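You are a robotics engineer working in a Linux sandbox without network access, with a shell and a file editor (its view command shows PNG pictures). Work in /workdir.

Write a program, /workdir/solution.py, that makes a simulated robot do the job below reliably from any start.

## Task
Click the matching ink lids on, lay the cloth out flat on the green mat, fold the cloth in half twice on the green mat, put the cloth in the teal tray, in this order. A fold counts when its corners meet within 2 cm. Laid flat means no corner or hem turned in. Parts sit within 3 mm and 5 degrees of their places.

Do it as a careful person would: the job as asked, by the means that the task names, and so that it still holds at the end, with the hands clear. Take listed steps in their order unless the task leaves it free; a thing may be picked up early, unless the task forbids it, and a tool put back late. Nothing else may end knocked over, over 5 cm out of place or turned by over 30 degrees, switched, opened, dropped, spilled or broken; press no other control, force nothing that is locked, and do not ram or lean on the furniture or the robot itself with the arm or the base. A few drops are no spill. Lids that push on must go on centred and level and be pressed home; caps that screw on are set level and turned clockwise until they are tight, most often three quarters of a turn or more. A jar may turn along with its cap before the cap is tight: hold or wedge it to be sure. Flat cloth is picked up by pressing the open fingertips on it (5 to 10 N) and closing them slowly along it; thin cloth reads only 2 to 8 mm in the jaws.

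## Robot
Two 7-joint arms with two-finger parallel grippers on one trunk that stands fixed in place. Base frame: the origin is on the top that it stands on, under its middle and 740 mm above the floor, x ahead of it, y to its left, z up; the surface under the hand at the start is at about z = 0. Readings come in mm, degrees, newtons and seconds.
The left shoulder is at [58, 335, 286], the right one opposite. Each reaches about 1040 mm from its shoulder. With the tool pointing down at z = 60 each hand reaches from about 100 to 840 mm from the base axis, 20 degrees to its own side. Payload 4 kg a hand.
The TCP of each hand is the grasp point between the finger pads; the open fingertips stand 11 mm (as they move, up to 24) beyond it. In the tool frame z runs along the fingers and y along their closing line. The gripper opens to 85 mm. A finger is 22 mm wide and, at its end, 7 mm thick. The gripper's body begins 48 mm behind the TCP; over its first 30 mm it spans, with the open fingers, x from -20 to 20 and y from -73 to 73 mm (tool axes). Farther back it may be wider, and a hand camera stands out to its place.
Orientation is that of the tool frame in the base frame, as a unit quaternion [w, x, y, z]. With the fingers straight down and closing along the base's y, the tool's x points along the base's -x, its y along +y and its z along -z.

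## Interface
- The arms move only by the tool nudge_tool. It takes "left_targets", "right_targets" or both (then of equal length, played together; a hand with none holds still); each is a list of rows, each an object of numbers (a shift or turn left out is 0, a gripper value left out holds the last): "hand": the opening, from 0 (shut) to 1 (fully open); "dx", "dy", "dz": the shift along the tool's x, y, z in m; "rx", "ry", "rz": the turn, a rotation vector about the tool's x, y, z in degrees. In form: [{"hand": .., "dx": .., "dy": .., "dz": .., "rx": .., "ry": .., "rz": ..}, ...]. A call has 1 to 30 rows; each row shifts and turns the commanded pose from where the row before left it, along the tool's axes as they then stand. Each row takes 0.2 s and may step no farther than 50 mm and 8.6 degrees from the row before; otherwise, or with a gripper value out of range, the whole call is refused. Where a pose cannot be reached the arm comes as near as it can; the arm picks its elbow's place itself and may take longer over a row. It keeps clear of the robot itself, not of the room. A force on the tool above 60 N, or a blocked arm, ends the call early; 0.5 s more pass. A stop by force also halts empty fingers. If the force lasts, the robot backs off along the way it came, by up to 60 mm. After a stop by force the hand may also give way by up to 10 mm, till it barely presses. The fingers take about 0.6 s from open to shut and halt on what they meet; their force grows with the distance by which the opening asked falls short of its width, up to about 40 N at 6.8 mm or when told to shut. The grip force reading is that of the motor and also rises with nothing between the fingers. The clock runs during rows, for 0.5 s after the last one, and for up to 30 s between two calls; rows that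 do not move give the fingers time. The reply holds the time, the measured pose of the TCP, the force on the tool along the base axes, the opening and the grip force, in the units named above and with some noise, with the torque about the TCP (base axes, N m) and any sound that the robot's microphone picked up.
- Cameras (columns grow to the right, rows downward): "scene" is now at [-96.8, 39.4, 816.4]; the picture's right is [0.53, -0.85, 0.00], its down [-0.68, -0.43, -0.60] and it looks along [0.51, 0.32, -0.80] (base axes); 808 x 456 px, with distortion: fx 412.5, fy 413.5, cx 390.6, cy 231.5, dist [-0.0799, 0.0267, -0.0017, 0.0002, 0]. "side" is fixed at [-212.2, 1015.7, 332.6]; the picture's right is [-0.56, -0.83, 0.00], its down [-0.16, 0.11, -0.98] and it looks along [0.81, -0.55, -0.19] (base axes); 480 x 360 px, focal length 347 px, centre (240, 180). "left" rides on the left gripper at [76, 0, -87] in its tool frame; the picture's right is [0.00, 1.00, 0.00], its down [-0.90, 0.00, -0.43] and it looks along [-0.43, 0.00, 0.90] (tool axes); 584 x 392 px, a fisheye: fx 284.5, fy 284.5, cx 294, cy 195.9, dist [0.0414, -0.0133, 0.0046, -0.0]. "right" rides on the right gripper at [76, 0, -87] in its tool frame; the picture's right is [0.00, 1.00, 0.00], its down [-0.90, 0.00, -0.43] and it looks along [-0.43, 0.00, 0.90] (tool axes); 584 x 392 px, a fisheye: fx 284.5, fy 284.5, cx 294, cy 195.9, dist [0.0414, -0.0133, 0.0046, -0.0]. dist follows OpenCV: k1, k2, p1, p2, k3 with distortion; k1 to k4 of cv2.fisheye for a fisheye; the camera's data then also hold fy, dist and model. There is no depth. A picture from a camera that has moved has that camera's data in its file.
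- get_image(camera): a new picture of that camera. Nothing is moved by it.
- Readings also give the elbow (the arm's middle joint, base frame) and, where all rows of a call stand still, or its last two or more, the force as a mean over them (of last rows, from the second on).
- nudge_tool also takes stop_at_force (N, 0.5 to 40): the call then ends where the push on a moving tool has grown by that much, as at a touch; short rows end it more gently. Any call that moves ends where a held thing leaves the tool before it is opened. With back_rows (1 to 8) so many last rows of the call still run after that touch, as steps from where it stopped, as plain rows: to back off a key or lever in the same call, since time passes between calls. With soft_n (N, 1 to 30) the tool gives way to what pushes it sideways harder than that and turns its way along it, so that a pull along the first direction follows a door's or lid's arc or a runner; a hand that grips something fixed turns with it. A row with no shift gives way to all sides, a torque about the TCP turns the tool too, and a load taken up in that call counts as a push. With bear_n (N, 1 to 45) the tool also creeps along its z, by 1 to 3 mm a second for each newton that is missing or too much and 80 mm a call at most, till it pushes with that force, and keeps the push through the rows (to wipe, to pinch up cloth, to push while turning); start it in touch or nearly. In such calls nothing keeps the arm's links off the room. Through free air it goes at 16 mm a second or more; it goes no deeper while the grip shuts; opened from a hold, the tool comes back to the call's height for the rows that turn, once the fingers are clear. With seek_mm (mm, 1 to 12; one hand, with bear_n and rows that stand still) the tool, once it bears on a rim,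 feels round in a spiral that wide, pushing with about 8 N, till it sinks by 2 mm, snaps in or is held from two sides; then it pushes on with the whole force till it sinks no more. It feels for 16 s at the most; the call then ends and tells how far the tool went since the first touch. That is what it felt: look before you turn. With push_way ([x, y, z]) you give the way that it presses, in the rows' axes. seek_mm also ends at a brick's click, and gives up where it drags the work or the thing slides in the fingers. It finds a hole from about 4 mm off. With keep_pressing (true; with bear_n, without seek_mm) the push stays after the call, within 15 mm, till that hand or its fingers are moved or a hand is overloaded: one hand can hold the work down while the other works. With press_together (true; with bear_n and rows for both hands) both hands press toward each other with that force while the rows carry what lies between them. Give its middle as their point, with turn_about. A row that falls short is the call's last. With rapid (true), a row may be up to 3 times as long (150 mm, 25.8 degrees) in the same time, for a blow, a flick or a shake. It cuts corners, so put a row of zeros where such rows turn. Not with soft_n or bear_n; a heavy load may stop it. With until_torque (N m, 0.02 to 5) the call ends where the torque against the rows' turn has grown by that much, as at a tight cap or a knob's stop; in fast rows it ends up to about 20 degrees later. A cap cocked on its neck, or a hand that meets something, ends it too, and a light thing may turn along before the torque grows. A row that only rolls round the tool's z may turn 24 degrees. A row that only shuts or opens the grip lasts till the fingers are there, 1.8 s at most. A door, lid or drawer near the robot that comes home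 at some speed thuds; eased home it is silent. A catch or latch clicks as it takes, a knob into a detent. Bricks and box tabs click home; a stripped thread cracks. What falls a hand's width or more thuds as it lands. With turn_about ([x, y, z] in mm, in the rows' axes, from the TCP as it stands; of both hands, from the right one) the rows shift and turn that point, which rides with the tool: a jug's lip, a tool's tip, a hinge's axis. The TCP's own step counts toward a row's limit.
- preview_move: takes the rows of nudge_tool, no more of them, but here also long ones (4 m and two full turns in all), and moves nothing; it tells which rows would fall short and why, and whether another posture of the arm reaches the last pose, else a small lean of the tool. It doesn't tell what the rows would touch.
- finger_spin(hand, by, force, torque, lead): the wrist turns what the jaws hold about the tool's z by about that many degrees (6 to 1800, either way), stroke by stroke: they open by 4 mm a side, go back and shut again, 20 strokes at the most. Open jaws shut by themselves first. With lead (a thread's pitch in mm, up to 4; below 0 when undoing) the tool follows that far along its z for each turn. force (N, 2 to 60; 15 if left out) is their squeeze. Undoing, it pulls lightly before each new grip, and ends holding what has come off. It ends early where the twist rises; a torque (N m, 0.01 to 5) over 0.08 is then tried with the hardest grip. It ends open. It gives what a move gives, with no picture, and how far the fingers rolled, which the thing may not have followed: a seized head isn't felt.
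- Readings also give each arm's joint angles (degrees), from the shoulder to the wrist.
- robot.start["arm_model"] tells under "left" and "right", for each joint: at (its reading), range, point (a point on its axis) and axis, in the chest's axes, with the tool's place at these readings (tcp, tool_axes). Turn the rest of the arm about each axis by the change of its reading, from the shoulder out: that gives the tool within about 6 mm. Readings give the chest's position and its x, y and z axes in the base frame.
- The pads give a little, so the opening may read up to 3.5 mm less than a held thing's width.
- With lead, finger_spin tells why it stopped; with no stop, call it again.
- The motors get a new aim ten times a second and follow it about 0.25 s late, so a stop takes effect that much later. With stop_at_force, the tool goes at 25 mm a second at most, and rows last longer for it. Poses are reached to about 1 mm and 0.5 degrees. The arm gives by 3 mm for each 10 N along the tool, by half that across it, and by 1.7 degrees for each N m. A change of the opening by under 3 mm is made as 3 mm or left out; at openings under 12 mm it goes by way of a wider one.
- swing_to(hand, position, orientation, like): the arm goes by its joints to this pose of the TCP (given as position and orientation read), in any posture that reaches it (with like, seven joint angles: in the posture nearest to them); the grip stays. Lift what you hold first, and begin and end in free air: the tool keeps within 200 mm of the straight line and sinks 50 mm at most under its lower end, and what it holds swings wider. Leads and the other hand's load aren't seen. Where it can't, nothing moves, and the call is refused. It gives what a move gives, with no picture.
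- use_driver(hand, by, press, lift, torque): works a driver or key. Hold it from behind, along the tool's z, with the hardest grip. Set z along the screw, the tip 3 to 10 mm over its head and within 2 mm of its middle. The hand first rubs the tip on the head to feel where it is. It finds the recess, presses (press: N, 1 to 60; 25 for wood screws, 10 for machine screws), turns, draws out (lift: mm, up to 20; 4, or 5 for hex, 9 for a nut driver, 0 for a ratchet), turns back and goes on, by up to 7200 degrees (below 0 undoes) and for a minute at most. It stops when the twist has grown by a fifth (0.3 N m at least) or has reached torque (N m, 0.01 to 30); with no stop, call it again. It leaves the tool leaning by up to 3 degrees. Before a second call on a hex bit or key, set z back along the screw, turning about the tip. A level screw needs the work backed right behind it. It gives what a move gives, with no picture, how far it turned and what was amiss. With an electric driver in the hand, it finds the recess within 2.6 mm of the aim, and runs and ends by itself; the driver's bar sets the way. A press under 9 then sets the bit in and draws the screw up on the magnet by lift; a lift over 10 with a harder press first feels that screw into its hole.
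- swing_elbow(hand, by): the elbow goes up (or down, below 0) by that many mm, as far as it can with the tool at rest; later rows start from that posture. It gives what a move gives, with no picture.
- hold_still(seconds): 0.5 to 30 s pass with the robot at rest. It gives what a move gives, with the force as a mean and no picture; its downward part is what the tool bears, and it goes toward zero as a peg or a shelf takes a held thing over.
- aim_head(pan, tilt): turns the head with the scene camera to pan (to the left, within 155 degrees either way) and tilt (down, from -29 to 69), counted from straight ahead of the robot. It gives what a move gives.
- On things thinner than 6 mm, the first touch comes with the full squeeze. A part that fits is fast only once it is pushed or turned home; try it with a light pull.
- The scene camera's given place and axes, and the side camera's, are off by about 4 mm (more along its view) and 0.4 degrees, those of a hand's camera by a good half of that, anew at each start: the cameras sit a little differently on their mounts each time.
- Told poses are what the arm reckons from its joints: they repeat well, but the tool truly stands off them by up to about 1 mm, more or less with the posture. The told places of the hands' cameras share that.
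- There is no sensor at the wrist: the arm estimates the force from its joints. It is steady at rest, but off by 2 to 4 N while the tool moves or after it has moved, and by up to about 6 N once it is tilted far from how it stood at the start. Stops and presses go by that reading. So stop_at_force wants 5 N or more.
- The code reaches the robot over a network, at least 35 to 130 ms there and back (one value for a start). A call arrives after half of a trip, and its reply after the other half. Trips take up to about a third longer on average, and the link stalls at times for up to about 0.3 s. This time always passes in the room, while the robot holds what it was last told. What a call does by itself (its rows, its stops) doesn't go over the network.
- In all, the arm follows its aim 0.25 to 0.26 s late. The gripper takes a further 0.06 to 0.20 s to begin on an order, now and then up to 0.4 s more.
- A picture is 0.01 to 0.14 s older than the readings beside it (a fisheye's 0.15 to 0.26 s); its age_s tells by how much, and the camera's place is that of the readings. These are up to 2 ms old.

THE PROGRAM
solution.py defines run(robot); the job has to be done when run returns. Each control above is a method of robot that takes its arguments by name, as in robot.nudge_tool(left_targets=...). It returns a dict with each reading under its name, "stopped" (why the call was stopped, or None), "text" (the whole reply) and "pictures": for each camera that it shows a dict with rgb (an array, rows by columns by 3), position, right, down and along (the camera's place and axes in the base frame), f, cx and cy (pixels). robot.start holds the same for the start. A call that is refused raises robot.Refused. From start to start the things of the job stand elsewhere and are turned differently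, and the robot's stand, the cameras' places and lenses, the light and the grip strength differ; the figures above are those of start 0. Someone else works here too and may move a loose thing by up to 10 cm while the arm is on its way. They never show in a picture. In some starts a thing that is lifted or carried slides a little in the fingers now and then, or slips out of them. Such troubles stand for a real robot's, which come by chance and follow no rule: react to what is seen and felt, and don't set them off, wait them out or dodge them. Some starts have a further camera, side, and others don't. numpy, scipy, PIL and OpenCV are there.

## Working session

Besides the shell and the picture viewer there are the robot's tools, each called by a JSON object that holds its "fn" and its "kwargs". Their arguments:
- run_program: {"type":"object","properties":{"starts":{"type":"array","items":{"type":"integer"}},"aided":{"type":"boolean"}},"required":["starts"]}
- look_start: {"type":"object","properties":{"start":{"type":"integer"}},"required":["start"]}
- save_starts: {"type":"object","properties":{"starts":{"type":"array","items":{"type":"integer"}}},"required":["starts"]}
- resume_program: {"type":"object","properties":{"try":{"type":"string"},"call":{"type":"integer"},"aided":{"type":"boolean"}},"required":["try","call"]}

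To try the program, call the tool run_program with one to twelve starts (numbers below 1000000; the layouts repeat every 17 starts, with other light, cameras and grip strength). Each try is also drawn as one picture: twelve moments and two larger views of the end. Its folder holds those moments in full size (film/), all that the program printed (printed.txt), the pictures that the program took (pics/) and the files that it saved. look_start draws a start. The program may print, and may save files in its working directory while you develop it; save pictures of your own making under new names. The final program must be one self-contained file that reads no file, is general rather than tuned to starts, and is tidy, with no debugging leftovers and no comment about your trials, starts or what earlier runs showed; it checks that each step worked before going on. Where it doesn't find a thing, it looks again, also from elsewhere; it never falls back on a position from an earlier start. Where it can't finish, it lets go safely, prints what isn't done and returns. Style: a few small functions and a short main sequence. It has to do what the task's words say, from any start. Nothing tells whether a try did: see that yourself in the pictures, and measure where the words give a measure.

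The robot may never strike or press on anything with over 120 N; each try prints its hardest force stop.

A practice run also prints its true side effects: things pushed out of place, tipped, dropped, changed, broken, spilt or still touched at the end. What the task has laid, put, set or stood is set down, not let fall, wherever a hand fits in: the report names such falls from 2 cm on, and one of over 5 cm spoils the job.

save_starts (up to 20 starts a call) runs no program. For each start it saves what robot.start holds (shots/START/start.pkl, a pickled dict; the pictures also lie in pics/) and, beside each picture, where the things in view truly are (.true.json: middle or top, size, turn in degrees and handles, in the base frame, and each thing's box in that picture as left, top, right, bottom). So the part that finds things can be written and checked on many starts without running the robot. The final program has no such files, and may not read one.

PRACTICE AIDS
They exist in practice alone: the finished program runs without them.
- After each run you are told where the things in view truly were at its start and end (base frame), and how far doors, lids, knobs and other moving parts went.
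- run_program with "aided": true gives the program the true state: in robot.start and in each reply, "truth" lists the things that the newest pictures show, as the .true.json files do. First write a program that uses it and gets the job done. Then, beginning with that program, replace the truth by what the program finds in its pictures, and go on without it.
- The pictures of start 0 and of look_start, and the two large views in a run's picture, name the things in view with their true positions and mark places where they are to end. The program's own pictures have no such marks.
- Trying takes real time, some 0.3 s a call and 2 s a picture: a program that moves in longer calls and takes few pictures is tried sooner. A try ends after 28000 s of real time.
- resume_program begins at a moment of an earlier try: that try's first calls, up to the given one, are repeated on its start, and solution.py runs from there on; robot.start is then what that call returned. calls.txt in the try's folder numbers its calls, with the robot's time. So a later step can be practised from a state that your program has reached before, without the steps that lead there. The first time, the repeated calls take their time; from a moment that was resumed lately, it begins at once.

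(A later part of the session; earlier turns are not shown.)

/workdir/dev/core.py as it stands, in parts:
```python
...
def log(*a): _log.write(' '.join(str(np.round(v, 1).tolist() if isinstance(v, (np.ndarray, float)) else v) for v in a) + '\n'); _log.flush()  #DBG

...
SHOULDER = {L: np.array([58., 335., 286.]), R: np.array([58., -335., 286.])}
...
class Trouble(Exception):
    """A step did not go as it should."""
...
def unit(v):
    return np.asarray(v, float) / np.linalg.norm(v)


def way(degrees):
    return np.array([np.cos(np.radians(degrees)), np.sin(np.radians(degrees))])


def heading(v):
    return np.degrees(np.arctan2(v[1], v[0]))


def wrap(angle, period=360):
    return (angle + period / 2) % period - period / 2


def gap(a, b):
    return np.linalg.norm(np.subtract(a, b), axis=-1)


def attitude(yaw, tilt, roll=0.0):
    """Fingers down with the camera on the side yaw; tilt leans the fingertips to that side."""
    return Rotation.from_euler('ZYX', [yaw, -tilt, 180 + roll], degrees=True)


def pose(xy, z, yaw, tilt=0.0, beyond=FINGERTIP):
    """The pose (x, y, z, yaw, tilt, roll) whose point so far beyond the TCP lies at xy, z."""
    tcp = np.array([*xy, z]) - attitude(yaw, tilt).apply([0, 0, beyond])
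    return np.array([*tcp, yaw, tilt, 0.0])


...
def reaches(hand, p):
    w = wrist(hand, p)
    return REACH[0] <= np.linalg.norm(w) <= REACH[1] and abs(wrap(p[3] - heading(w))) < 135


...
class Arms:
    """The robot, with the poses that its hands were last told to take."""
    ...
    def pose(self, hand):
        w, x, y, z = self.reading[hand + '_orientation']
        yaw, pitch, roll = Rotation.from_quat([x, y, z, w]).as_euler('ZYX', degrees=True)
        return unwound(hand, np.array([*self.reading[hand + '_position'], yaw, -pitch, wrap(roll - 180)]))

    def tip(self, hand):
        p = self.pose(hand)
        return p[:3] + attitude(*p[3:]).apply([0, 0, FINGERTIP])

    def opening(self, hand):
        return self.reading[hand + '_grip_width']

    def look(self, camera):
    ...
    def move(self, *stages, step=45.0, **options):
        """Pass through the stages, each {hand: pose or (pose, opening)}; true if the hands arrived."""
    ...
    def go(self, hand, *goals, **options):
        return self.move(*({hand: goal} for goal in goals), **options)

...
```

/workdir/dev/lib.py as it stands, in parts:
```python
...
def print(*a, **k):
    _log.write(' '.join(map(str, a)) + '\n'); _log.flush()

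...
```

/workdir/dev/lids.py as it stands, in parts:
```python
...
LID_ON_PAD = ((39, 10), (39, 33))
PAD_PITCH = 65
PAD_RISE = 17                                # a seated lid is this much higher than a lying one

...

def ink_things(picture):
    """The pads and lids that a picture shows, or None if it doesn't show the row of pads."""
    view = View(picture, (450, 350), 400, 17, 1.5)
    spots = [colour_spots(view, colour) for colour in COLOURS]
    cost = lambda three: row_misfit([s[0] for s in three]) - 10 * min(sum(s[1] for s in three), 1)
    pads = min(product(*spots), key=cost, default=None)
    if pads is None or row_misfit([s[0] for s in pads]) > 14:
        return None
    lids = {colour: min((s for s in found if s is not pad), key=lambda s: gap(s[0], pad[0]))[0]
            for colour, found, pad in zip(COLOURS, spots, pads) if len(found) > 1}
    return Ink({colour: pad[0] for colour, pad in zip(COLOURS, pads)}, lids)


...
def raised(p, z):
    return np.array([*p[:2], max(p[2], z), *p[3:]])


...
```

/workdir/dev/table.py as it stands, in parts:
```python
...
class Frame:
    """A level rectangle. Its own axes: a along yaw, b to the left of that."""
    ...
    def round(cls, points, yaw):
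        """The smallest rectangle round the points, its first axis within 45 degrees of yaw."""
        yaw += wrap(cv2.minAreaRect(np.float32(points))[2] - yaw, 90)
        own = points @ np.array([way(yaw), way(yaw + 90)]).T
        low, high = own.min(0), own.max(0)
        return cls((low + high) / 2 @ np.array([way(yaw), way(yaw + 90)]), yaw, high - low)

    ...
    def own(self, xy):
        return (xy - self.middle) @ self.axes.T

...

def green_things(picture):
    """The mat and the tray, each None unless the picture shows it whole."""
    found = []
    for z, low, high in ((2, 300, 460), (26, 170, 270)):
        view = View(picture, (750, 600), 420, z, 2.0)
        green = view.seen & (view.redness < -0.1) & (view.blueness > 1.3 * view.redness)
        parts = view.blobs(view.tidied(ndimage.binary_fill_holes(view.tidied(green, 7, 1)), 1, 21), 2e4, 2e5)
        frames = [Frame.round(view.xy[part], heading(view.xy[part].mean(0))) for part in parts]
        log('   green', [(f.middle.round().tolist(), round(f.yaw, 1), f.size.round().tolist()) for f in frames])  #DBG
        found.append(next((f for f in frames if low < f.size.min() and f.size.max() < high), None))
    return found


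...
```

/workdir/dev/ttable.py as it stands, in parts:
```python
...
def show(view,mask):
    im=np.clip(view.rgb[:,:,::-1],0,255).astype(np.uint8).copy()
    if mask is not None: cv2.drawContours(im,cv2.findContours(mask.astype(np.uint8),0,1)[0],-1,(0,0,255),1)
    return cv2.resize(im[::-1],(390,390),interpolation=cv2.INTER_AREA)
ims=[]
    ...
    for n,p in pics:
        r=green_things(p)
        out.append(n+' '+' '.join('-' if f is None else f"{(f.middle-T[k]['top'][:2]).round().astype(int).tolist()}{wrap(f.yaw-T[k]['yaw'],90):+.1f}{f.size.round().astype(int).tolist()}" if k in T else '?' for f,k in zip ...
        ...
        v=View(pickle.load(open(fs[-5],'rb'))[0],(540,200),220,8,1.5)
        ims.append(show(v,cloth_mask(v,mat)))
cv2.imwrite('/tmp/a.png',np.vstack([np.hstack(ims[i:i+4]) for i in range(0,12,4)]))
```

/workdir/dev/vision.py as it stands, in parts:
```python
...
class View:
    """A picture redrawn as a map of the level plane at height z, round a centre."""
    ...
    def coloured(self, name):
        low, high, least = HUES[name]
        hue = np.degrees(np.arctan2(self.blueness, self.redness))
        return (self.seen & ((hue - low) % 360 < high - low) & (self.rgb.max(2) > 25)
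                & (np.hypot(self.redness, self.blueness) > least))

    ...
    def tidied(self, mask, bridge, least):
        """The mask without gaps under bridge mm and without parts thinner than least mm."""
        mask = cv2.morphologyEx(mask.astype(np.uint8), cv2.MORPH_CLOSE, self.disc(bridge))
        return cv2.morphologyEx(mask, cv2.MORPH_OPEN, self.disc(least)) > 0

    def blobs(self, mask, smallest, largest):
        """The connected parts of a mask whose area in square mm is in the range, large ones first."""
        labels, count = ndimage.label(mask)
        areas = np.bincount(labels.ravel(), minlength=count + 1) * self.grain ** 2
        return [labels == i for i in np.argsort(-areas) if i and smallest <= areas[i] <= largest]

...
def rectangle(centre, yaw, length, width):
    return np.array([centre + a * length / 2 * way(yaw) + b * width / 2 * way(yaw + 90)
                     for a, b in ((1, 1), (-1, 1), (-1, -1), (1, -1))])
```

View /tmp/a.png

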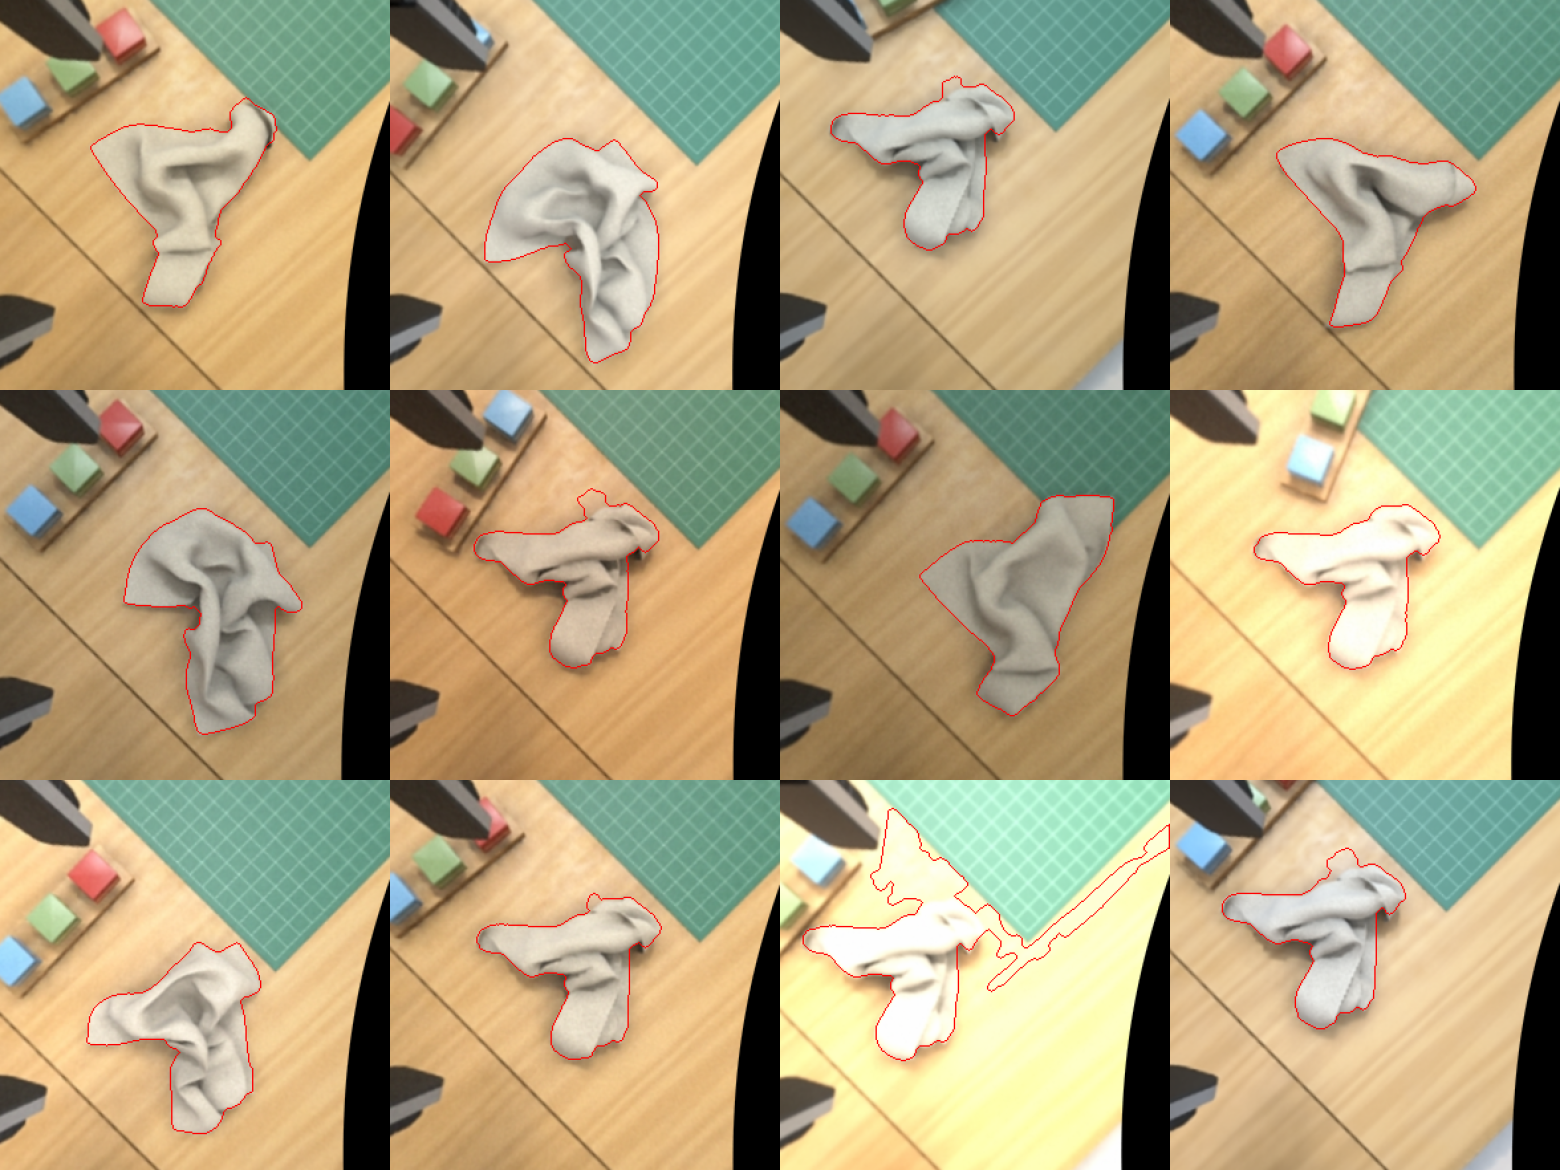

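```bash
cd /workdir; python3 - <<'E'
s=open('dev/table.py').read()
i=s.index('def green_things'); 
s=s[:i]+'''def green_thing(picture, near, z, sides):
    """The green or teal rectangle with sides in that range whose top is at height z, or None."""
    view = View(picture, near, 450, z, 2.0)
    green = view.seen & (view.redness < -0.1) & (view.blueness > 1.3 * view.redness)
    for least in (21, 3):
        for part in view.blobs(view.tidied(green, 5, least), 3e3, 2e5):
            frame = Frame.round(view.xy[part], heading(view.xy[part].mean(0)))
            if sides[0] < frame.size.min() and frame.size.max() < sides[1]:
                log('   green', frame.middle, frame.yaw, frame.size)  #DBG
                return frame


def cloth_mask(view, mat):
    """The largest pale patch on the table that has neither the wood's colour nor the mat's."""
    a, b = np.moveaxis(mat.own(view.xy), 2, 0)
    table = view.seen & (b < mat.size[1] / 2 + 20) & (b > -400) & (a < 440)
    chroma = np.dstack([view.redness, view.blueness])
    wood = np.median(chroma[table & view.coloured('wood')], 0)
    green = table & (view.redness < -0.15)
    green = np.median(chroma[green], 0) if green.sum() > 500 else wood - (0.6, -0.2)
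    pale = table & (view.blueness > 0.6 * wood[1]) & (view.redness > 0.4 * green[0]) & (view.redness < wood[0] + 0.1)
    core = view.blobs(view.tidied(pale & (view.blueness < 0.15), 1, 25), 3000, 2e5)
    if not core:
        return None
    off = gap(chroma, np.median(chroma[core[0]], 0))
    mask = table & (off < np.minimum(0.6 * gap(chroma, wood), gap(chroma, green))) & (off < 0.3)
    labels, _ = ndimage.label(ndimage.binary_fill_holes(view.tidied(view.tidied(mask, 1, 5), 5, 9)))
    return labels == np.bincount(labels[core[0] & (labels > 0)], minlength=2).argmax()


class Cloth:
    """The outline of the cloth as seen from above."""

    def __init__(self, view, mask):
        self.view, self.mask = view, mask
        line = max(cv2.findContours(mask.astype(np.uint8), cv2.RETR_EXTERNAL, cv2.CHAIN_APPROX_NONE)[0], key=len)[:, 0]
        self.outline = view.xy[line[:, 1], line[:, 0]]
        self.middle, self.area = view.xy[mask].mean(0), mask.sum() * view.grain ** 2
        self.whole = not (ndimage.binary_dilation(mask, iterations=3) & ~ndimage.binary_erosion(view.seen)).any()

    def within(self, tip, depth):
        """The place on the cloth so far in from a tip of its outline."""
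        near = self.view.xy[self.mask & (gap(self.view.xy, tip) < 45)]
        return tip + depth * unit(near.mean(0) - tip)

    def corners(self):
        """The four points of the outline that span most, counterclockwise."""
        hull = cv2.approxPolyDP(cv2.convexHull(np.float32(self.outline)), 2, True)[:, 0]
        return np.array(max(combinations(hull, 4), key=lambda four: cv2.contourArea(np.array(four))), float)

    def horns(self):
        """The two tips on either side of the deepest bay of the outline."""
        ends = np.sort(cv2.convexHull(np.float32(self.outline), returnPoints=False)[:, 0])
        stretches = [self.outline.take(range(i, j + 1), 0, mode='wrap') for i, j in zip(ends, [*ends[1:], ends[0] + len(self.outline)])]
        depth = lambda s: np.abs((s - s[0]) @ way(heading(s[-1] - s[0]) + 90)).max()
        bay = max(stretches, key=lambda s: depth(s) + min(gap(s[0], s[-1]) - 130, 0))
        return bay[[0, -1]]
'''
open('dev/table.py','w').write(s)
t=open('dev/ttable.py').read()
t=t.replace("r=green_things(p)","r=[green_thing(p,(750,600),2,(300,460)),green_thing(p,(750,600),26,(170,270))]")
t=t.replace("ims.append(show(v,cloth_mask(v,mat)))","""m=cloth_mask(v,mat); im=show(v,m); c=Cloth(v,m)
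        px=lambda p: (int((p[0]-v.origin[0])/440*390),int(390-(p[1]-v.origin[1])/440*390))
        for h in c.horns(): cv2.circle(im,px(c.within(h,22)),5,(255,0,0),-1)
        for h in c.corners(): cv2.circle(im,px(h),3,(0,255,0),-1)
        ims.append(im)""")
open('dev/ttable.py','w').write(t)
E
python3 dev/ttable.py | cut -c1-260
```

```text
0 start [5, 3]+0.0[378, 358] [-4, 0]+0.6[230, 230] | left [3, 4]+0.0[373, 354] - | scene [4, 4]+0.0[378, 361] [-4, 0]+0.5[230, 229] | tray - [-2, 1]+0.3[206, 225]
1 start [0, 1]-0.2[375, 356] [-10, -6]+0.0[229, 225] | left [3, -2]-0.3[372, 352] - | scene [0, 2]+0.0[373, 355] [-4, -1]+0.0[245, 225] | tray - [1, -3]-0.7[206, 223]
2 start [-4, 4]+0.0[378, 359] - | left [3, 0]+0.0[375, 355] [-10, -16]-0.0[191, 226] | scene [-6, 4]+0.0[378, 362] [-15, -3]+0.8[231, 226] | tray - [0, -3]+0.0[208, 227]
3 start [7, -6]-0.4[377, 357] [1, -11]+0.0[225, 225]
4 start [-8, 0]+0.0[369, 351] - | left [1, 2]+0.0[375, 356] - | scene [-9, 0]+0.0[368, 351] [-7, -16]+0.1[229, 189] | tray - [-2, 2]-0.1[208, 226]
5 start [18, 8]+0.0[386, 361] [15, 8]+0.0[236, 228] | left [1, 5]+0.0[376, 358] - | scene [17, 9]+0.5[385, 363] [19, 14]+1.0[251, 229] | tray - [0, 4]+0.0[208, 226]
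6 start [-11, -6]+0.0[372, 351] [-23, -14]+0.4[220, 222]
7 start [2, 1]+0.4[376, 357] [-3, -2]+0.0[219, 222] | left [0, 2]+0.0[372, 352] - | scene [2, 1]+0.0[376, 356] [0, 2]+0.0[228, 223] | tray - [-2, 2]+0.0[204, 222]
8 start [-3, 15]+0.5[375, 351] - | left [6, 7]+0.0[376, 356] - | scene [-5, 14]+0.6[371, 352] [-11, 14]+1.0[223, 219] | tray - [1, 2]+0.4[210, 227]
9 start [4, 1]+0.0[378, 356] [-2, -3]+0.0[228, 225] | left [1, 1]+0.0[375, 355] - | scene [4, 2]+0.0[376, 358] [-2, -3]+0.0[228, 225] | tray - [-2, -1]+0.0[205, 222]
10 start [-17, -7]+0.0[372, 352] [-28, -16]+0.0[221, 221]
11 start [10, 8]+0.0[382, 358] [4, 4]+1.0[226, 225] | left [2, 2]+0.0[372, 354] [-10, -9]-0.0[195, 224] | scene [10, 9]+0.0[380, 359] [4, 4]+1.0[226, 225] | tray - [-1, 2]+1.0[204, 222]
12 start [-6, 0]+0.0[375, 351] [3, -24]+0.5[215, 171]
13 start [0, 4]+0.4[380, 358] [-8, 2]+0.0[223, 223] | left [4, 2]+0.0[373, 355] - | scene [-1, 6]+0.3[378, 360] [-4, 6]+0.0[238, 223] | tray - [2, -1]+0.0[205, 223]
14 start [1, 6]+0.4[374, 354] [-34, 7]+2.0[190, 174] | left [4, 3]+0.0[372, 352] [0, -4]+0.2[207, 223] | scene [2, 5]+0.0[375, 352] - | tray - [5, 3]+0.5[205, 224]
15 start [8, 10]+0.0[382, 361] [1, 6]-1.0[233, 227]
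16 start [-12, -9]+0.0[417, 355] - | left [2, 2]+0.0[376, 355] [-19, -20]+0.0[173, 225] | scene [0, 2]+0.0[376, 355] [0, -4]+0.0[240, 216] | tray - [-2, 0]+0.0[206, 225]
```

View /tmp/a.png

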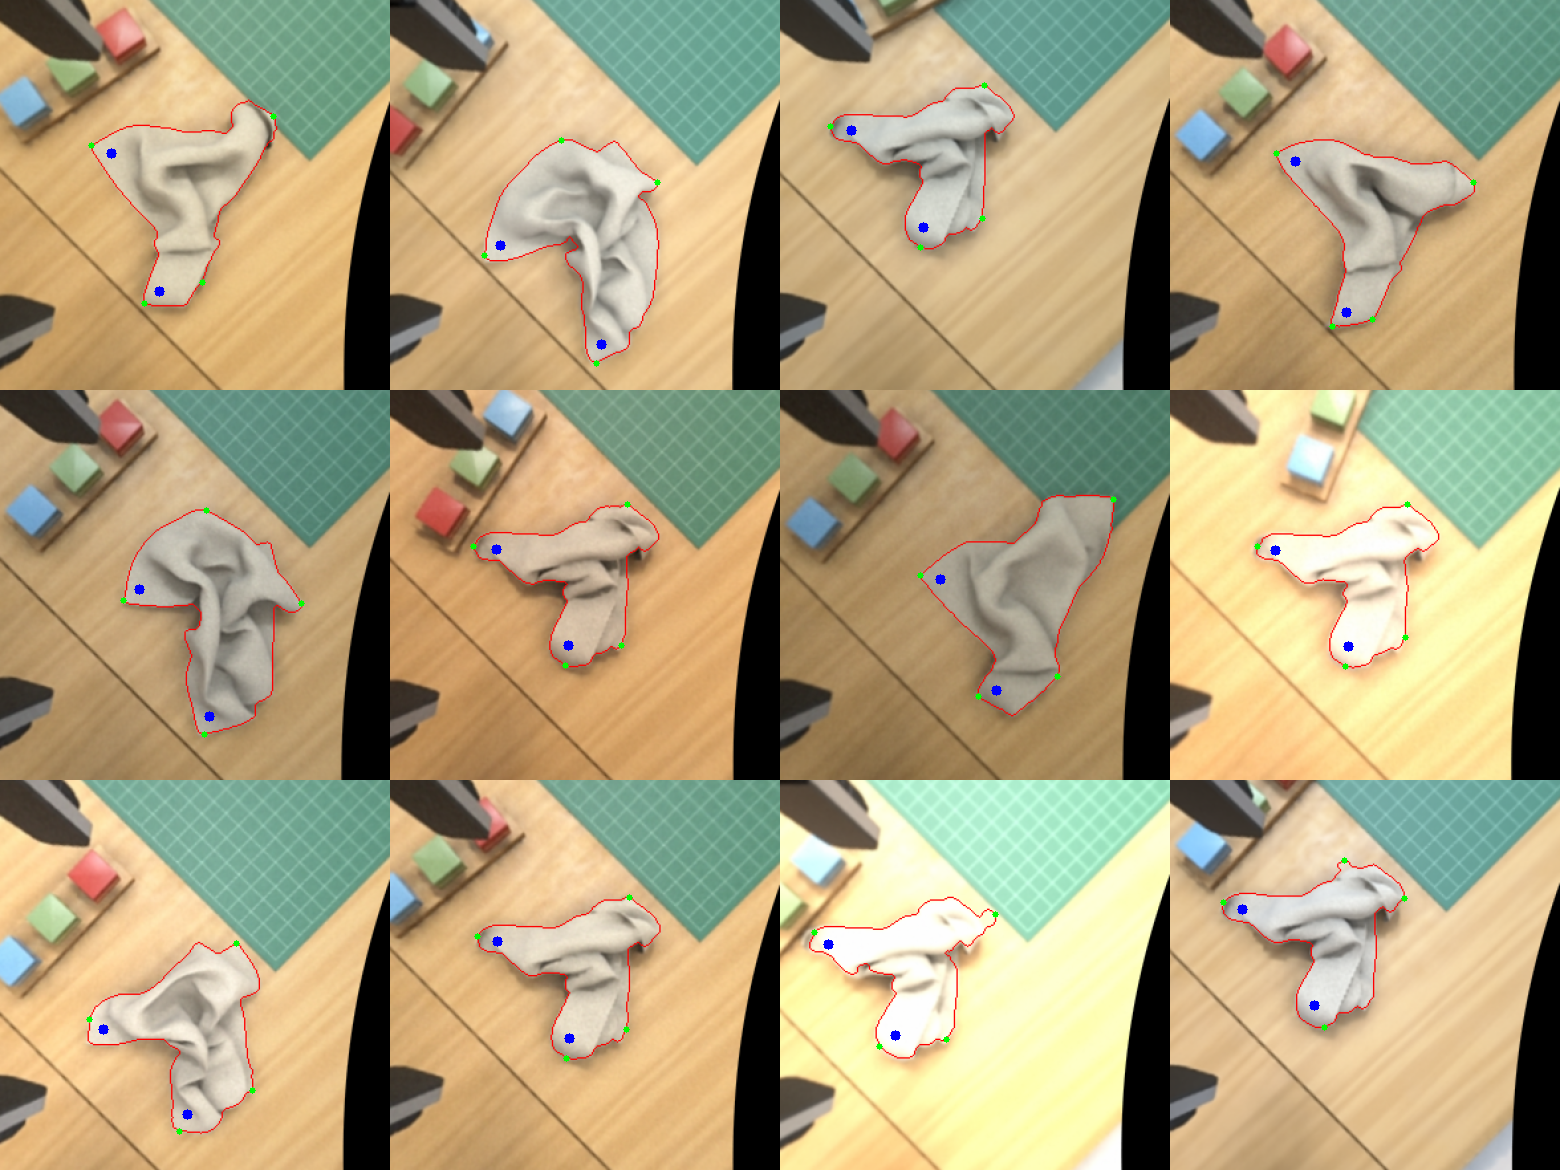

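```bash
cd /workdir; cat > dev/cloth.py <<'E'


# ---------------------------------------------------------------- looking round

CAMERA = (76, 0, -87)                        # a hand's camera, in the tool frame
PARKED = pose((330, -200), 220, 20)          # where the right hand waits
CLOTH = np.array([268., 305.])               # the cloth's sides, mm


def look_down(arms, xy, yaw, height):
    """A picture from the left hand's camera that has xy in the middle of its clear part."""
    for tilt in range(10, 60, 2):
        eye = np.r_[xy - height * np.tan(np.radians(tilt - 9.5)) * way(yaw), height]
        p = np.r_[eye - attitude(yaw, tilt).apply(CAMERA), yaw, tilt, 0]
        if reaches(L, p):
            break
    arms.move({L: (p, 85), R: (PARKED, 85)})
    return arms.look(L)


def find_green(arms, name, z, sides):
    """Find the mat or the tray from afar, then measure it from above."""
    for aside in (0, 120, -120):
        far = look_down(arms, way(45) * 850 + way(135) * aside, 45, 450)
        for picture in (far, None):
            rough = green_thing(picture or arms.look('scene'), (750, 600), z, sides)
            close = rough and green_thing(look_down(arms, rough.middle, rough.yaw, 470), rough.middle, z, sides)
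            if close:
                return close
    raise Trouble(f'the {name} cannot be found')


def find_cloth(arms, mat, near, height=470, z=4):
    """Look for the cloth near a place, then elsewhere, till it is seen whole."""
    for xy in (near, mat.middle, mat.at(-300, -130), mat.at(0, -230), mat.at(-500, -100)):
        for _ in range(2):
            view = View(look_down(arms, xy, mat.yaw, height), xy, 300, z, 1.5)
            mask = cloth_mask(view, mat)
            if mask is None:
                break
            cloth = Cloth(view, mask)
            log('   cloth', mat.own(cloth.middle), round(cloth.area / CLOTH.prod(), 3), cloth.whole, mat.own(cloth.corners()))  #DBG
            if cloth.whole and gap(cloth.middle, xy) < 100:
                return cloth
            xy, height = cloth.middle, 500
    raise Trouble('the cloth cannot be found')


# ---------------------------------------------------------------- the block of ink pads

def find_block(arms, near):
    for aside in (0, 60, -60):
        ink = ink_things(look_down(arms, near + aside * way(135), 45, 330), LID_ON_PAD[1][1])
        if ink:
            return Frame(ink.middle, ink.yaw, BLOCK)
    raise Trouble('the block of ink pads cannot be found')


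def move_block(arms, block, goal):
    """Take the block by its long sides and set it down with its middle at goal, turned as it was."""
    for _ in range(4):
        yaw = 20 + wrap(block.yaw - 20, 180)
        tilt = min(over(L, xy, 0, yaw)[4] for xy in (block.middle, goal))
        at = lambda xy, z, opening: (over(L, xy, z - sink(opening), yaw, tilt), opening)
        arms.go(L, at(block.middle, 70, 85))
        if arms.go(L, at(block.middle, 40, 85)) and arms.go(L, at(block.middle, 4, 85), step=5, stop_at_force=10):
            arms.go(L, at(block.middle, 3, 58), at(block.middle, 3, 58))
            arms.go(L, (arms.aim[L], 0))
            held = arms.aim[L]
            shift = np.r_[goal - block.middle, 0, 0, 0, 0]
            if abs(arms.opening(L) - BLOCK[1]) < 6:
                arms.go(L, held + [0, 0, 8, 0, 0, 0], held + shift + [0, 0, 8, 0, 0, 0], step=20)
                arms.go(L, raised(arms.aim[L] - [0, 0, 11, 0, 0, 0], 0), step=2, stop_at_force=10)
        arms.go(L, (arms.aim[L], 85))
        arms.go(L, raised(arms.aim[L], 100))
        block = find_block(arms, goal)
        if gap(block.middle, goal) < 12:
            return block
    raise Trouble('the block of ink pads could not be moved')


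def clear_mat(arms, mat, block, cloth):
    """If the block stands on the mat, set it beside it; returns where the block is then."""
    if mat.outside(rectangle(block.middle, block.yaw, *BLOCK)).min() > 5:
        return block
    spots = [mat.at(-mat.size[0] / 2 - a, b) for a in (125, 165) for b in (80, 110, 50)]
    return move_block(arms, block, max(spots, key=lambda xy: min(Frame(xy, block.yaw, BLOCK).outside(cloth.outline).min(), 50)))


# ---------------------------------------------------------------- handling cloth

def sink(opening):
    """How much higher the fingertips stand when open than when shut."""
    return 13 * (opening / 85) ** 2.4


def over(hand, xy, z, yaw, tilt=None):
    """The pose with the shut fingertips' lowest edge at xy, z, leaning no more than the reach asks."""
    for lean in [tilt] if tilt is not None else sorted(range(-60, 80), key=abs):
        p = pose(xy, z + 11 * abs(np.sin(np.radians(lean))), yaw, lean)
        if reaches(hand, p):
            break
    return p


def pinch(arms, spots, opening=50, floor=2.0, press=2.0):
    """Press the open fingertips on the cloth and close them along it; spots is {hand: (xy, yaw)}."""
    tilts = {hand: over(hand, xy, floor - 8, yaw)[4] for hand, (xy, yaw) in spots.items()}
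    at = lambda z, w: {hand: (over(hand, xy, z - sink(w), yaw, tilts[hand]), w) for hand, (xy, yaw) in spots.items()}
    arms.move({hand: (over(hand, xy, 110, yaw), opening) for hand, (xy, yaw) in spots.items()}, at(50, opening))
    arms.move(at(floor + 14, opening), at(floor - press, opening), step=25)
    arms.move(*(at(floor - press, w) for w in [*np.arange(opening - 5, 13, -5), 0, 0]))
    log('GRIP', [arms.opening(hand) for hand in spots])  #DBG
    return holds_cloth(arms, spots)


def holds_cloth(arms, hands):
    return all(arms.opening(hand) > 1 for hand in hands)


def release(arms, hands, opening=45):
    """Open the hands and take them straight up."""
    arms.move({hand: (arms.aim[hand] + [0, 0, 1, 0, 0, 0], opening) for hand in hands})
    arms.move({hand: raised(arms.aim[hand], 110) for hand in hands}, step=30)


def drag(arms, start, end, yaw=None, floor=1.5):
    """Slide the cloth under the shut fingertips of the left hand."""
    yaw = heading(start - SHOULDER[L][:2]) if yaw is None else yaw
    tilt = max(over(L, xy, floor - 4, yaw)[4] for xy in (start, end))
    at = lambda xy, z: (over(L, xy, z, yaw, tilt), 0)
    arms.go(L, at(start, 50))
    arms.go(L, at(start, 10), at(start, floor), step=20)
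    arms.go(L, at(end, floor), step=10)
    arms.go(L, at(end, 50))


# ---------------------------------------------------------------- laying the cloth out

def corner_grip(hand, xy, other, block):
    """Where and how a hand pinches near xy: its camera away from the other hand, its fingers off the block."""
    outward = heading(xy - SHOULDER[hand][:2])
    yaw = outward + np.clip(wrap(heading(xy - other) - outward), -110, 110)
    if not reaches(hand, pose(xy, -8, yaw)):
        yaw = outward
    while block.outside(rectangle(xy, yaw, 22, 66)).min() < 6:
        xy = xy + 2 * unit(xy - block.at(np.clip(block.own(xy)[0], -80, 80), 0))
    return xy, yaw


def spread(arms, mat, block, ends):
    """Take the cloth at two places, let it hang taut between the hands and draw it across the mat."""
    near, far = sorted(ends, key=lambda xy: gap(xy, SHOULDER[R][:2]) - gap(xy, SHOULDER[L][:2]))
    pair = lambda span, b, z: {hand: over(hand, mat.at(side * span / 2 - 5, b), z, mat.yaw) for hand, side in ((L, 1), (R, -1))}
    if pinch(arms, {L: corner_grip(L, far, near, block), R: corner_grip(R, near, far, block)}):
        span = np.clip(gap(near, far) - 10, 190, 230)
        arms.move({hand: raised(arms.aim[hand], 130) for hand in (L, R)}, pair(span, 0, 335), step=35)
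        arms.move(pair(310, 0, 335), step=3, stop_at_force=6)
        span = gap(arms.tip(L), arms.tip(R)) - P['relax']
        log('SPAN', span)  #DBG
        arms.move(pair(span, 0, 335), pair(span, P['b0'], 330), step=30)
        arms.look('side') if 'side' in arms.robot.start['pictures'] else None  #DBG
        arms.move(*(pair(span, b, z) for b, z in P['path']), step=30)
    release(arms, (L, R))


def flat_frame(cloth, mat):
    """The rectangle that the cloth would cover if its straight hems stayed where they are."""
    def misfit(p, size):
        outside = Frame(p[:2], p[2], size).outside(cloth.outline[::3])
        return np.sum(np.maximum(outside - 2, 0) / 3 - 1 / (1 + (outside / 4) ** 2))

    around = Frame.round(cloth.outline, mat.yaw)
    fits = [(optimize.minimize(misfit, np.r_[around.at(*(sign * (size - around.size) / 2)), around.yaw], (size,), 'Powell'), size)
            for size in (CLOTH, CLOTH[::-1]) for sign in np.array([(1, 1), (1, -1), (-1, 1), (-1, -1)])]
    fit, size = min(fits, key=lambda f: f[0].fun)
    return Frame(fit.x[:2], fit.x[2], size)


def flaws(cloth, frame):
    """Where the outline falls short of the flat cloth's: the place on it and the way to go, worst first."""
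    found = []
    for a, b in product((-1, 0, 1), repeat=2):
        if a or b:
            ideal, outward = frame.at(*frame.size / 2 * (a, b)), unit(np.array([a, b]) @ frame.axes)
            edge = cloth.outline[gap(cloth.outline, ideal).argmin()]
            found.append(((ideal - edge) @ outward - 3 * abs(a * b), edge, outward))
    return sorted(found, key=lambda flaw: -flaw[0])


def lay_flat(arms, mat, block, cloth):
    for _ in range(P['passes']):
        if cloth.area < 0.55 * CLOTH.prod():
            ends = cloth.horns()
        else:
            corners = cloth.corners()
            sides = [(corners[i - 1], corners[i]) for i in range(4)]
            ends = min(sides, key=lambda s: mat.own(s[0] + s[1] - mat.middle)[0])
            if flat_frame(cloth, mat).size[0] < CLOTH.mean():
                ends = max(sides, key=lambda s: mat.own(s[0] + s[1] - mat.middle)[1])
        spread(arms, mat, block, [cloth.within(end, 22) for end in ends])
        cloth = find_cloth(arms, mat, mat.middle)
        for _ in range(3):
            frame = flat_frame(cloth, mat)
            found = flaws(cloth, frame)
            log('FLAWS', mat.own(frame.middle), frame.yaw - mat.yaw, frame.size, [(round(f[0]), frame.own(frame.middle + f[2]).round().tolist()) for f in found])  #DBG
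            if cloth.area < 0.75 * CLOTH.prod() or frame.size[0] > frame.size[1]:
                break
            if found[0][0] < 6:
                return cloth
            for short, edge, outward in found[:4]:
                if short >= 6:
                    drag(arms, edge - 20 * outward, edge + (short - 5) * outward)
            cloth = find_cloth(arms, mat, mat.middle)
    raise Trouble('the cloth does not lie flat')
E
cat > dev/m1.py <<'E'


P = {}
def run(robot):
    arms = Arms(robot)
    sweep = arms.rng.random() < 0.5
    P.update(relax=int(arms.rng.choice([4, 10])), passes=3, b0=240 if sweep else 175,
             path=[(240, 200), (100, 110), (-50, 40), (-130, 10)] if sweep else [(150, 260), (-50, 50), (-130, 10)])
    log('PARAM', P)
    try:
        mat = find_green(arms, 'mat', 2, (300, 460))
        block = find_block(arms, mat.at(-310, 70))
        cloth = find_cloth(arms, mat, mat.at(-300, -130), 400, 8)
        block = clear_mat(arms, mat, block, cloth)
        lay_flat(arms, mat, block, cloth)
        log('FLAT')
    except Trouble as t:
        log('FAILED', t)
E
python3 - <<'E'
s=open('/workdir/dev/lids.py').read()
s=s.replace('''def ink_things(picture):''','''def ink_things(picture, z=17):''').replace("View(picture, (450, 350), 400, 17, 1.5)","View(picture, (450, 350), 400, z, 1.5)")
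s=s.replace("PAD_PITCH = 65\n","BLOCK = (190, 56)\nPAD_PITCH = 65\n")
open('/workdir/dev/lids.py','w').write(s)
E
cat > dev/build.sh <<'E'
cd /workdir; cat dev/core.py dev/vision.py dev/lids.py dev/table.py dev/cloth.py "$@" > solution.py; python3 -m py_compile solution.py && wc -l solution.py
E
bash dev/build.sh dev/m1.py; python3 -m pyflakes solution.py 2>/dev/null | head; grep -l side shots/*/pics/* -r 2>/dev/null | head -0; for s in $(seq 0 16); do echo -n "$s:$(ls shots/$s/pics | grep -c 'side.*png') "; done
```

```text
813 solution.py
0:1 1:1 2:1 3:1 4:1 5:1 6:1 7:1 8:1 9:1 10:1 11:1 12:1 13:1 14:1 15:1 16:1 
```

```bash
cd /workdir; cat > dev/load.py <<'E'
import os,glob,json,sys
os.chdir('/tmp')
exec(''.join(open('/workdir/dev/'+f).read() for f in ('core.py','vision.py','lids.py','table.py','cloth.py')))
os.chdir('/workdir')
E
cat > /tmp/t.py <<'E'
exec(open('/workdir/dev/load.py').read())
mat=Frame((641,535),45,(380,360))
for f in sorted(glob.glob('runs/01[345]_*/look*left.pkl')):
    cam,T,_=pickle.load(open(f,'rb'))
    v=View(cam,mat.middle,300,4,1.5); m=cloth_mask(v,mat)
    if m is None: continue
    c=Cloth(v,m); t=time.time(); fr=flat_frame(c,mat)
    print(f[5:],T['cloth']['lies_open'],round(c.area/CLOTH.prod(),3),c.whole,Frame.round(c.outline,45).size.round(),fr.size,round(fr.yaw),[round(x[0]) for x in flaws(c,fr)],round(time.time()-t,2))
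print(corner_grip(L,np.array([400.,250]),np.array([500.,120]),Frame((380,300),45,BLOCK)))
E
python3 /tmp/t.py
```

```text
013_start20/look001_left.pkl 0.94 0.971 False [275. 313.] [268. 305.] 50 [17, 14, 6, 2, 1, 0, 0, -1] 0.09
013_start20/look007_left.pkl 0.98 1.006 False [274. 319.] [268. 305.] 49 [11, 4, 0, 0, -1, -1, -1, -3] 0.11
013_start20/look013_left.pkl 0.99 1.042 False [276. 320.] [268. 305.] 56 [0, -1, -1, -1, -2, -3, -3, -4] 0.12
013_start20/look019_left.pkl 1.0 1.025 False [277. 319.] [268. 305.] 55 [6, -1, -1, -1, -1, -1, -3, -5] 0.09
014_start122/look001_left.pkl 0.93 1.03 False [283. 317.] [268. 305.] 47 [25, -1, -2, -3, -3, -5, -6, -8] 0.12
014_start122/look007_left.pkl 0.97 1.063 False [284. 322.] [268. 305.] 49 [-1, -4, -4, -4, -5, -6, -7, -7] 0.16
014_start122/look013_left.pkl 0.98 1.083 False [285. 326.] [268. 305.] 53 [-3, -3, -5, -5, -6, -6, -7, -7] 0.11
014_start122/look019_left.pkl 1.0 1.081 False [284. 328.] [268. 305.] 53 [-2, -2, -2, -2, -5, -7, -8, -11] 0.12
015_start122/look001_left.pkl 1.0 1.081 False [284. 328.] [268. 305.] 53 [-2, -2, -2, -3, -4, -7, -7, -11] 0.11
015_start122/look008_left.pkl 0.96 1.083 False [282. 326.] [268. 305.] 46 [-2, -2, -3, -4, -4, -8, -8, -9] 0.16
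015_start122/look013_left.pkl 0.94 0.079 False [ 79. 233.] [305. 268.] 47 [234, 228, 169, 41, 27, 18, 16, -1] 0.1
015_start122/look021_left.pkl 0.44 0.086 False [ 99. 158.] [305. 268.] 46 [290, 208, 149, 113, 80, 2, 0, -1] 0.06
015_start122/look026_left.pkl 0.44 0.509 True [293. 148.] [305. 268.] 44 [124, 97, 89, 17, 11, 0, 0, -3] 0.1
(array([409.89949494, 240.10050506]), np.float64(96.04262197368122))
```

```bash
cd /workdir; cat > /tmp/t.py <<'E'
exec(open('/workdir/dev/load.py').read())
mat=Frame((641,535),45,(380,360))
ims=[]
for f in ['runs/013_start20/look019_left.pkl','runs/014_start122/look019_left.pkl']:
    cam,T,_=pickle.load(open(f,'rb'))
    k=np.array(T['cloth']['own_corners']); print(k, gap(k,np.roll(k,1,0)).round())
    v=View(cam,mat.middle,240,4,0.6); m=cloth_mask(v,mat)
    im=np.clip(v.rgb[:,:,::-1],0,255).astype(np.uint8).copy()
    cv2.drawContours(im,cv2.findContours(m.astype(np.uint8),0,1)[0],-1,(0,0,255),1)
    for q in k: cv2.circle(im,tuple(((q[:2]-v.origin)/0.6).astype(int).tolist()),3,(255,0,0),-1)
    ims.append(im[::-1])
cv2.imwrite('/tmp/a.png',np.hstack(ims))
E
python3 /tmp/t.py
```

```text
[[798. 539.  11.]
 [641. 320.   4.]
 [384. 494.   1.]
 [546. 719.   1.]] [310. 270. 310. 277.]
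[[807. 551.  11.]
 [647. 335.   5.]
 [391. 515.   3.]
 [557. 735.   1.]] [311. 269. 313. 276.]
```

View /tmp/a.png

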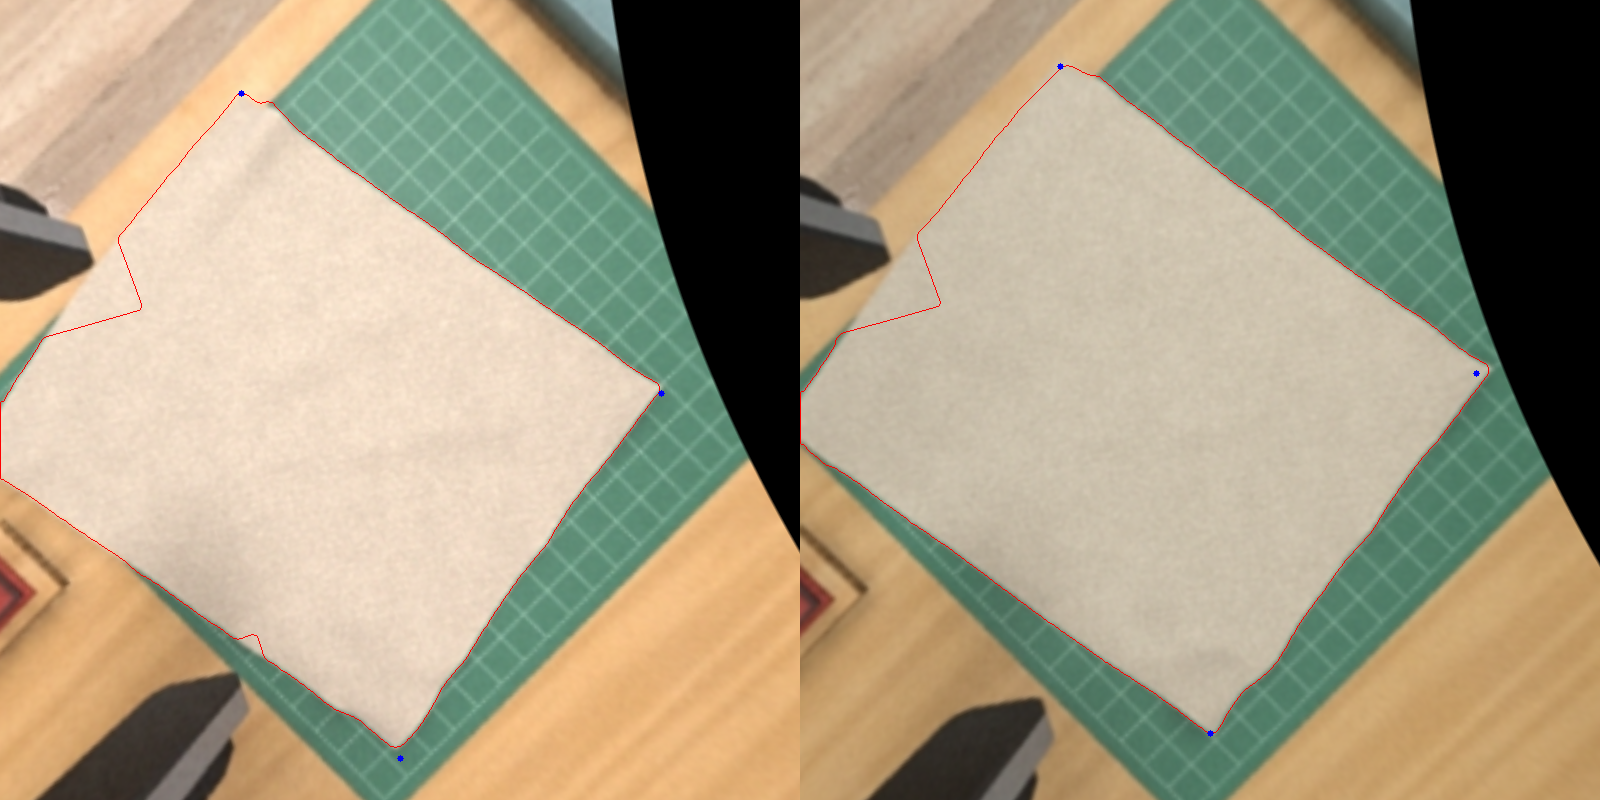

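```bash
cd /workdir; sed -i 's/CLOTH = np.array(\[268., 305.\])/CLOTH = np.array([275., 312.])/; s/if found\[0\]\[0\] < 6:/if found[0][0] < 7:/; s/if short >= 6:/if short >= 7:/' dev/cloth.py; bash dev/build.sh dev/m1.py
```

```text
813 solution.py
```

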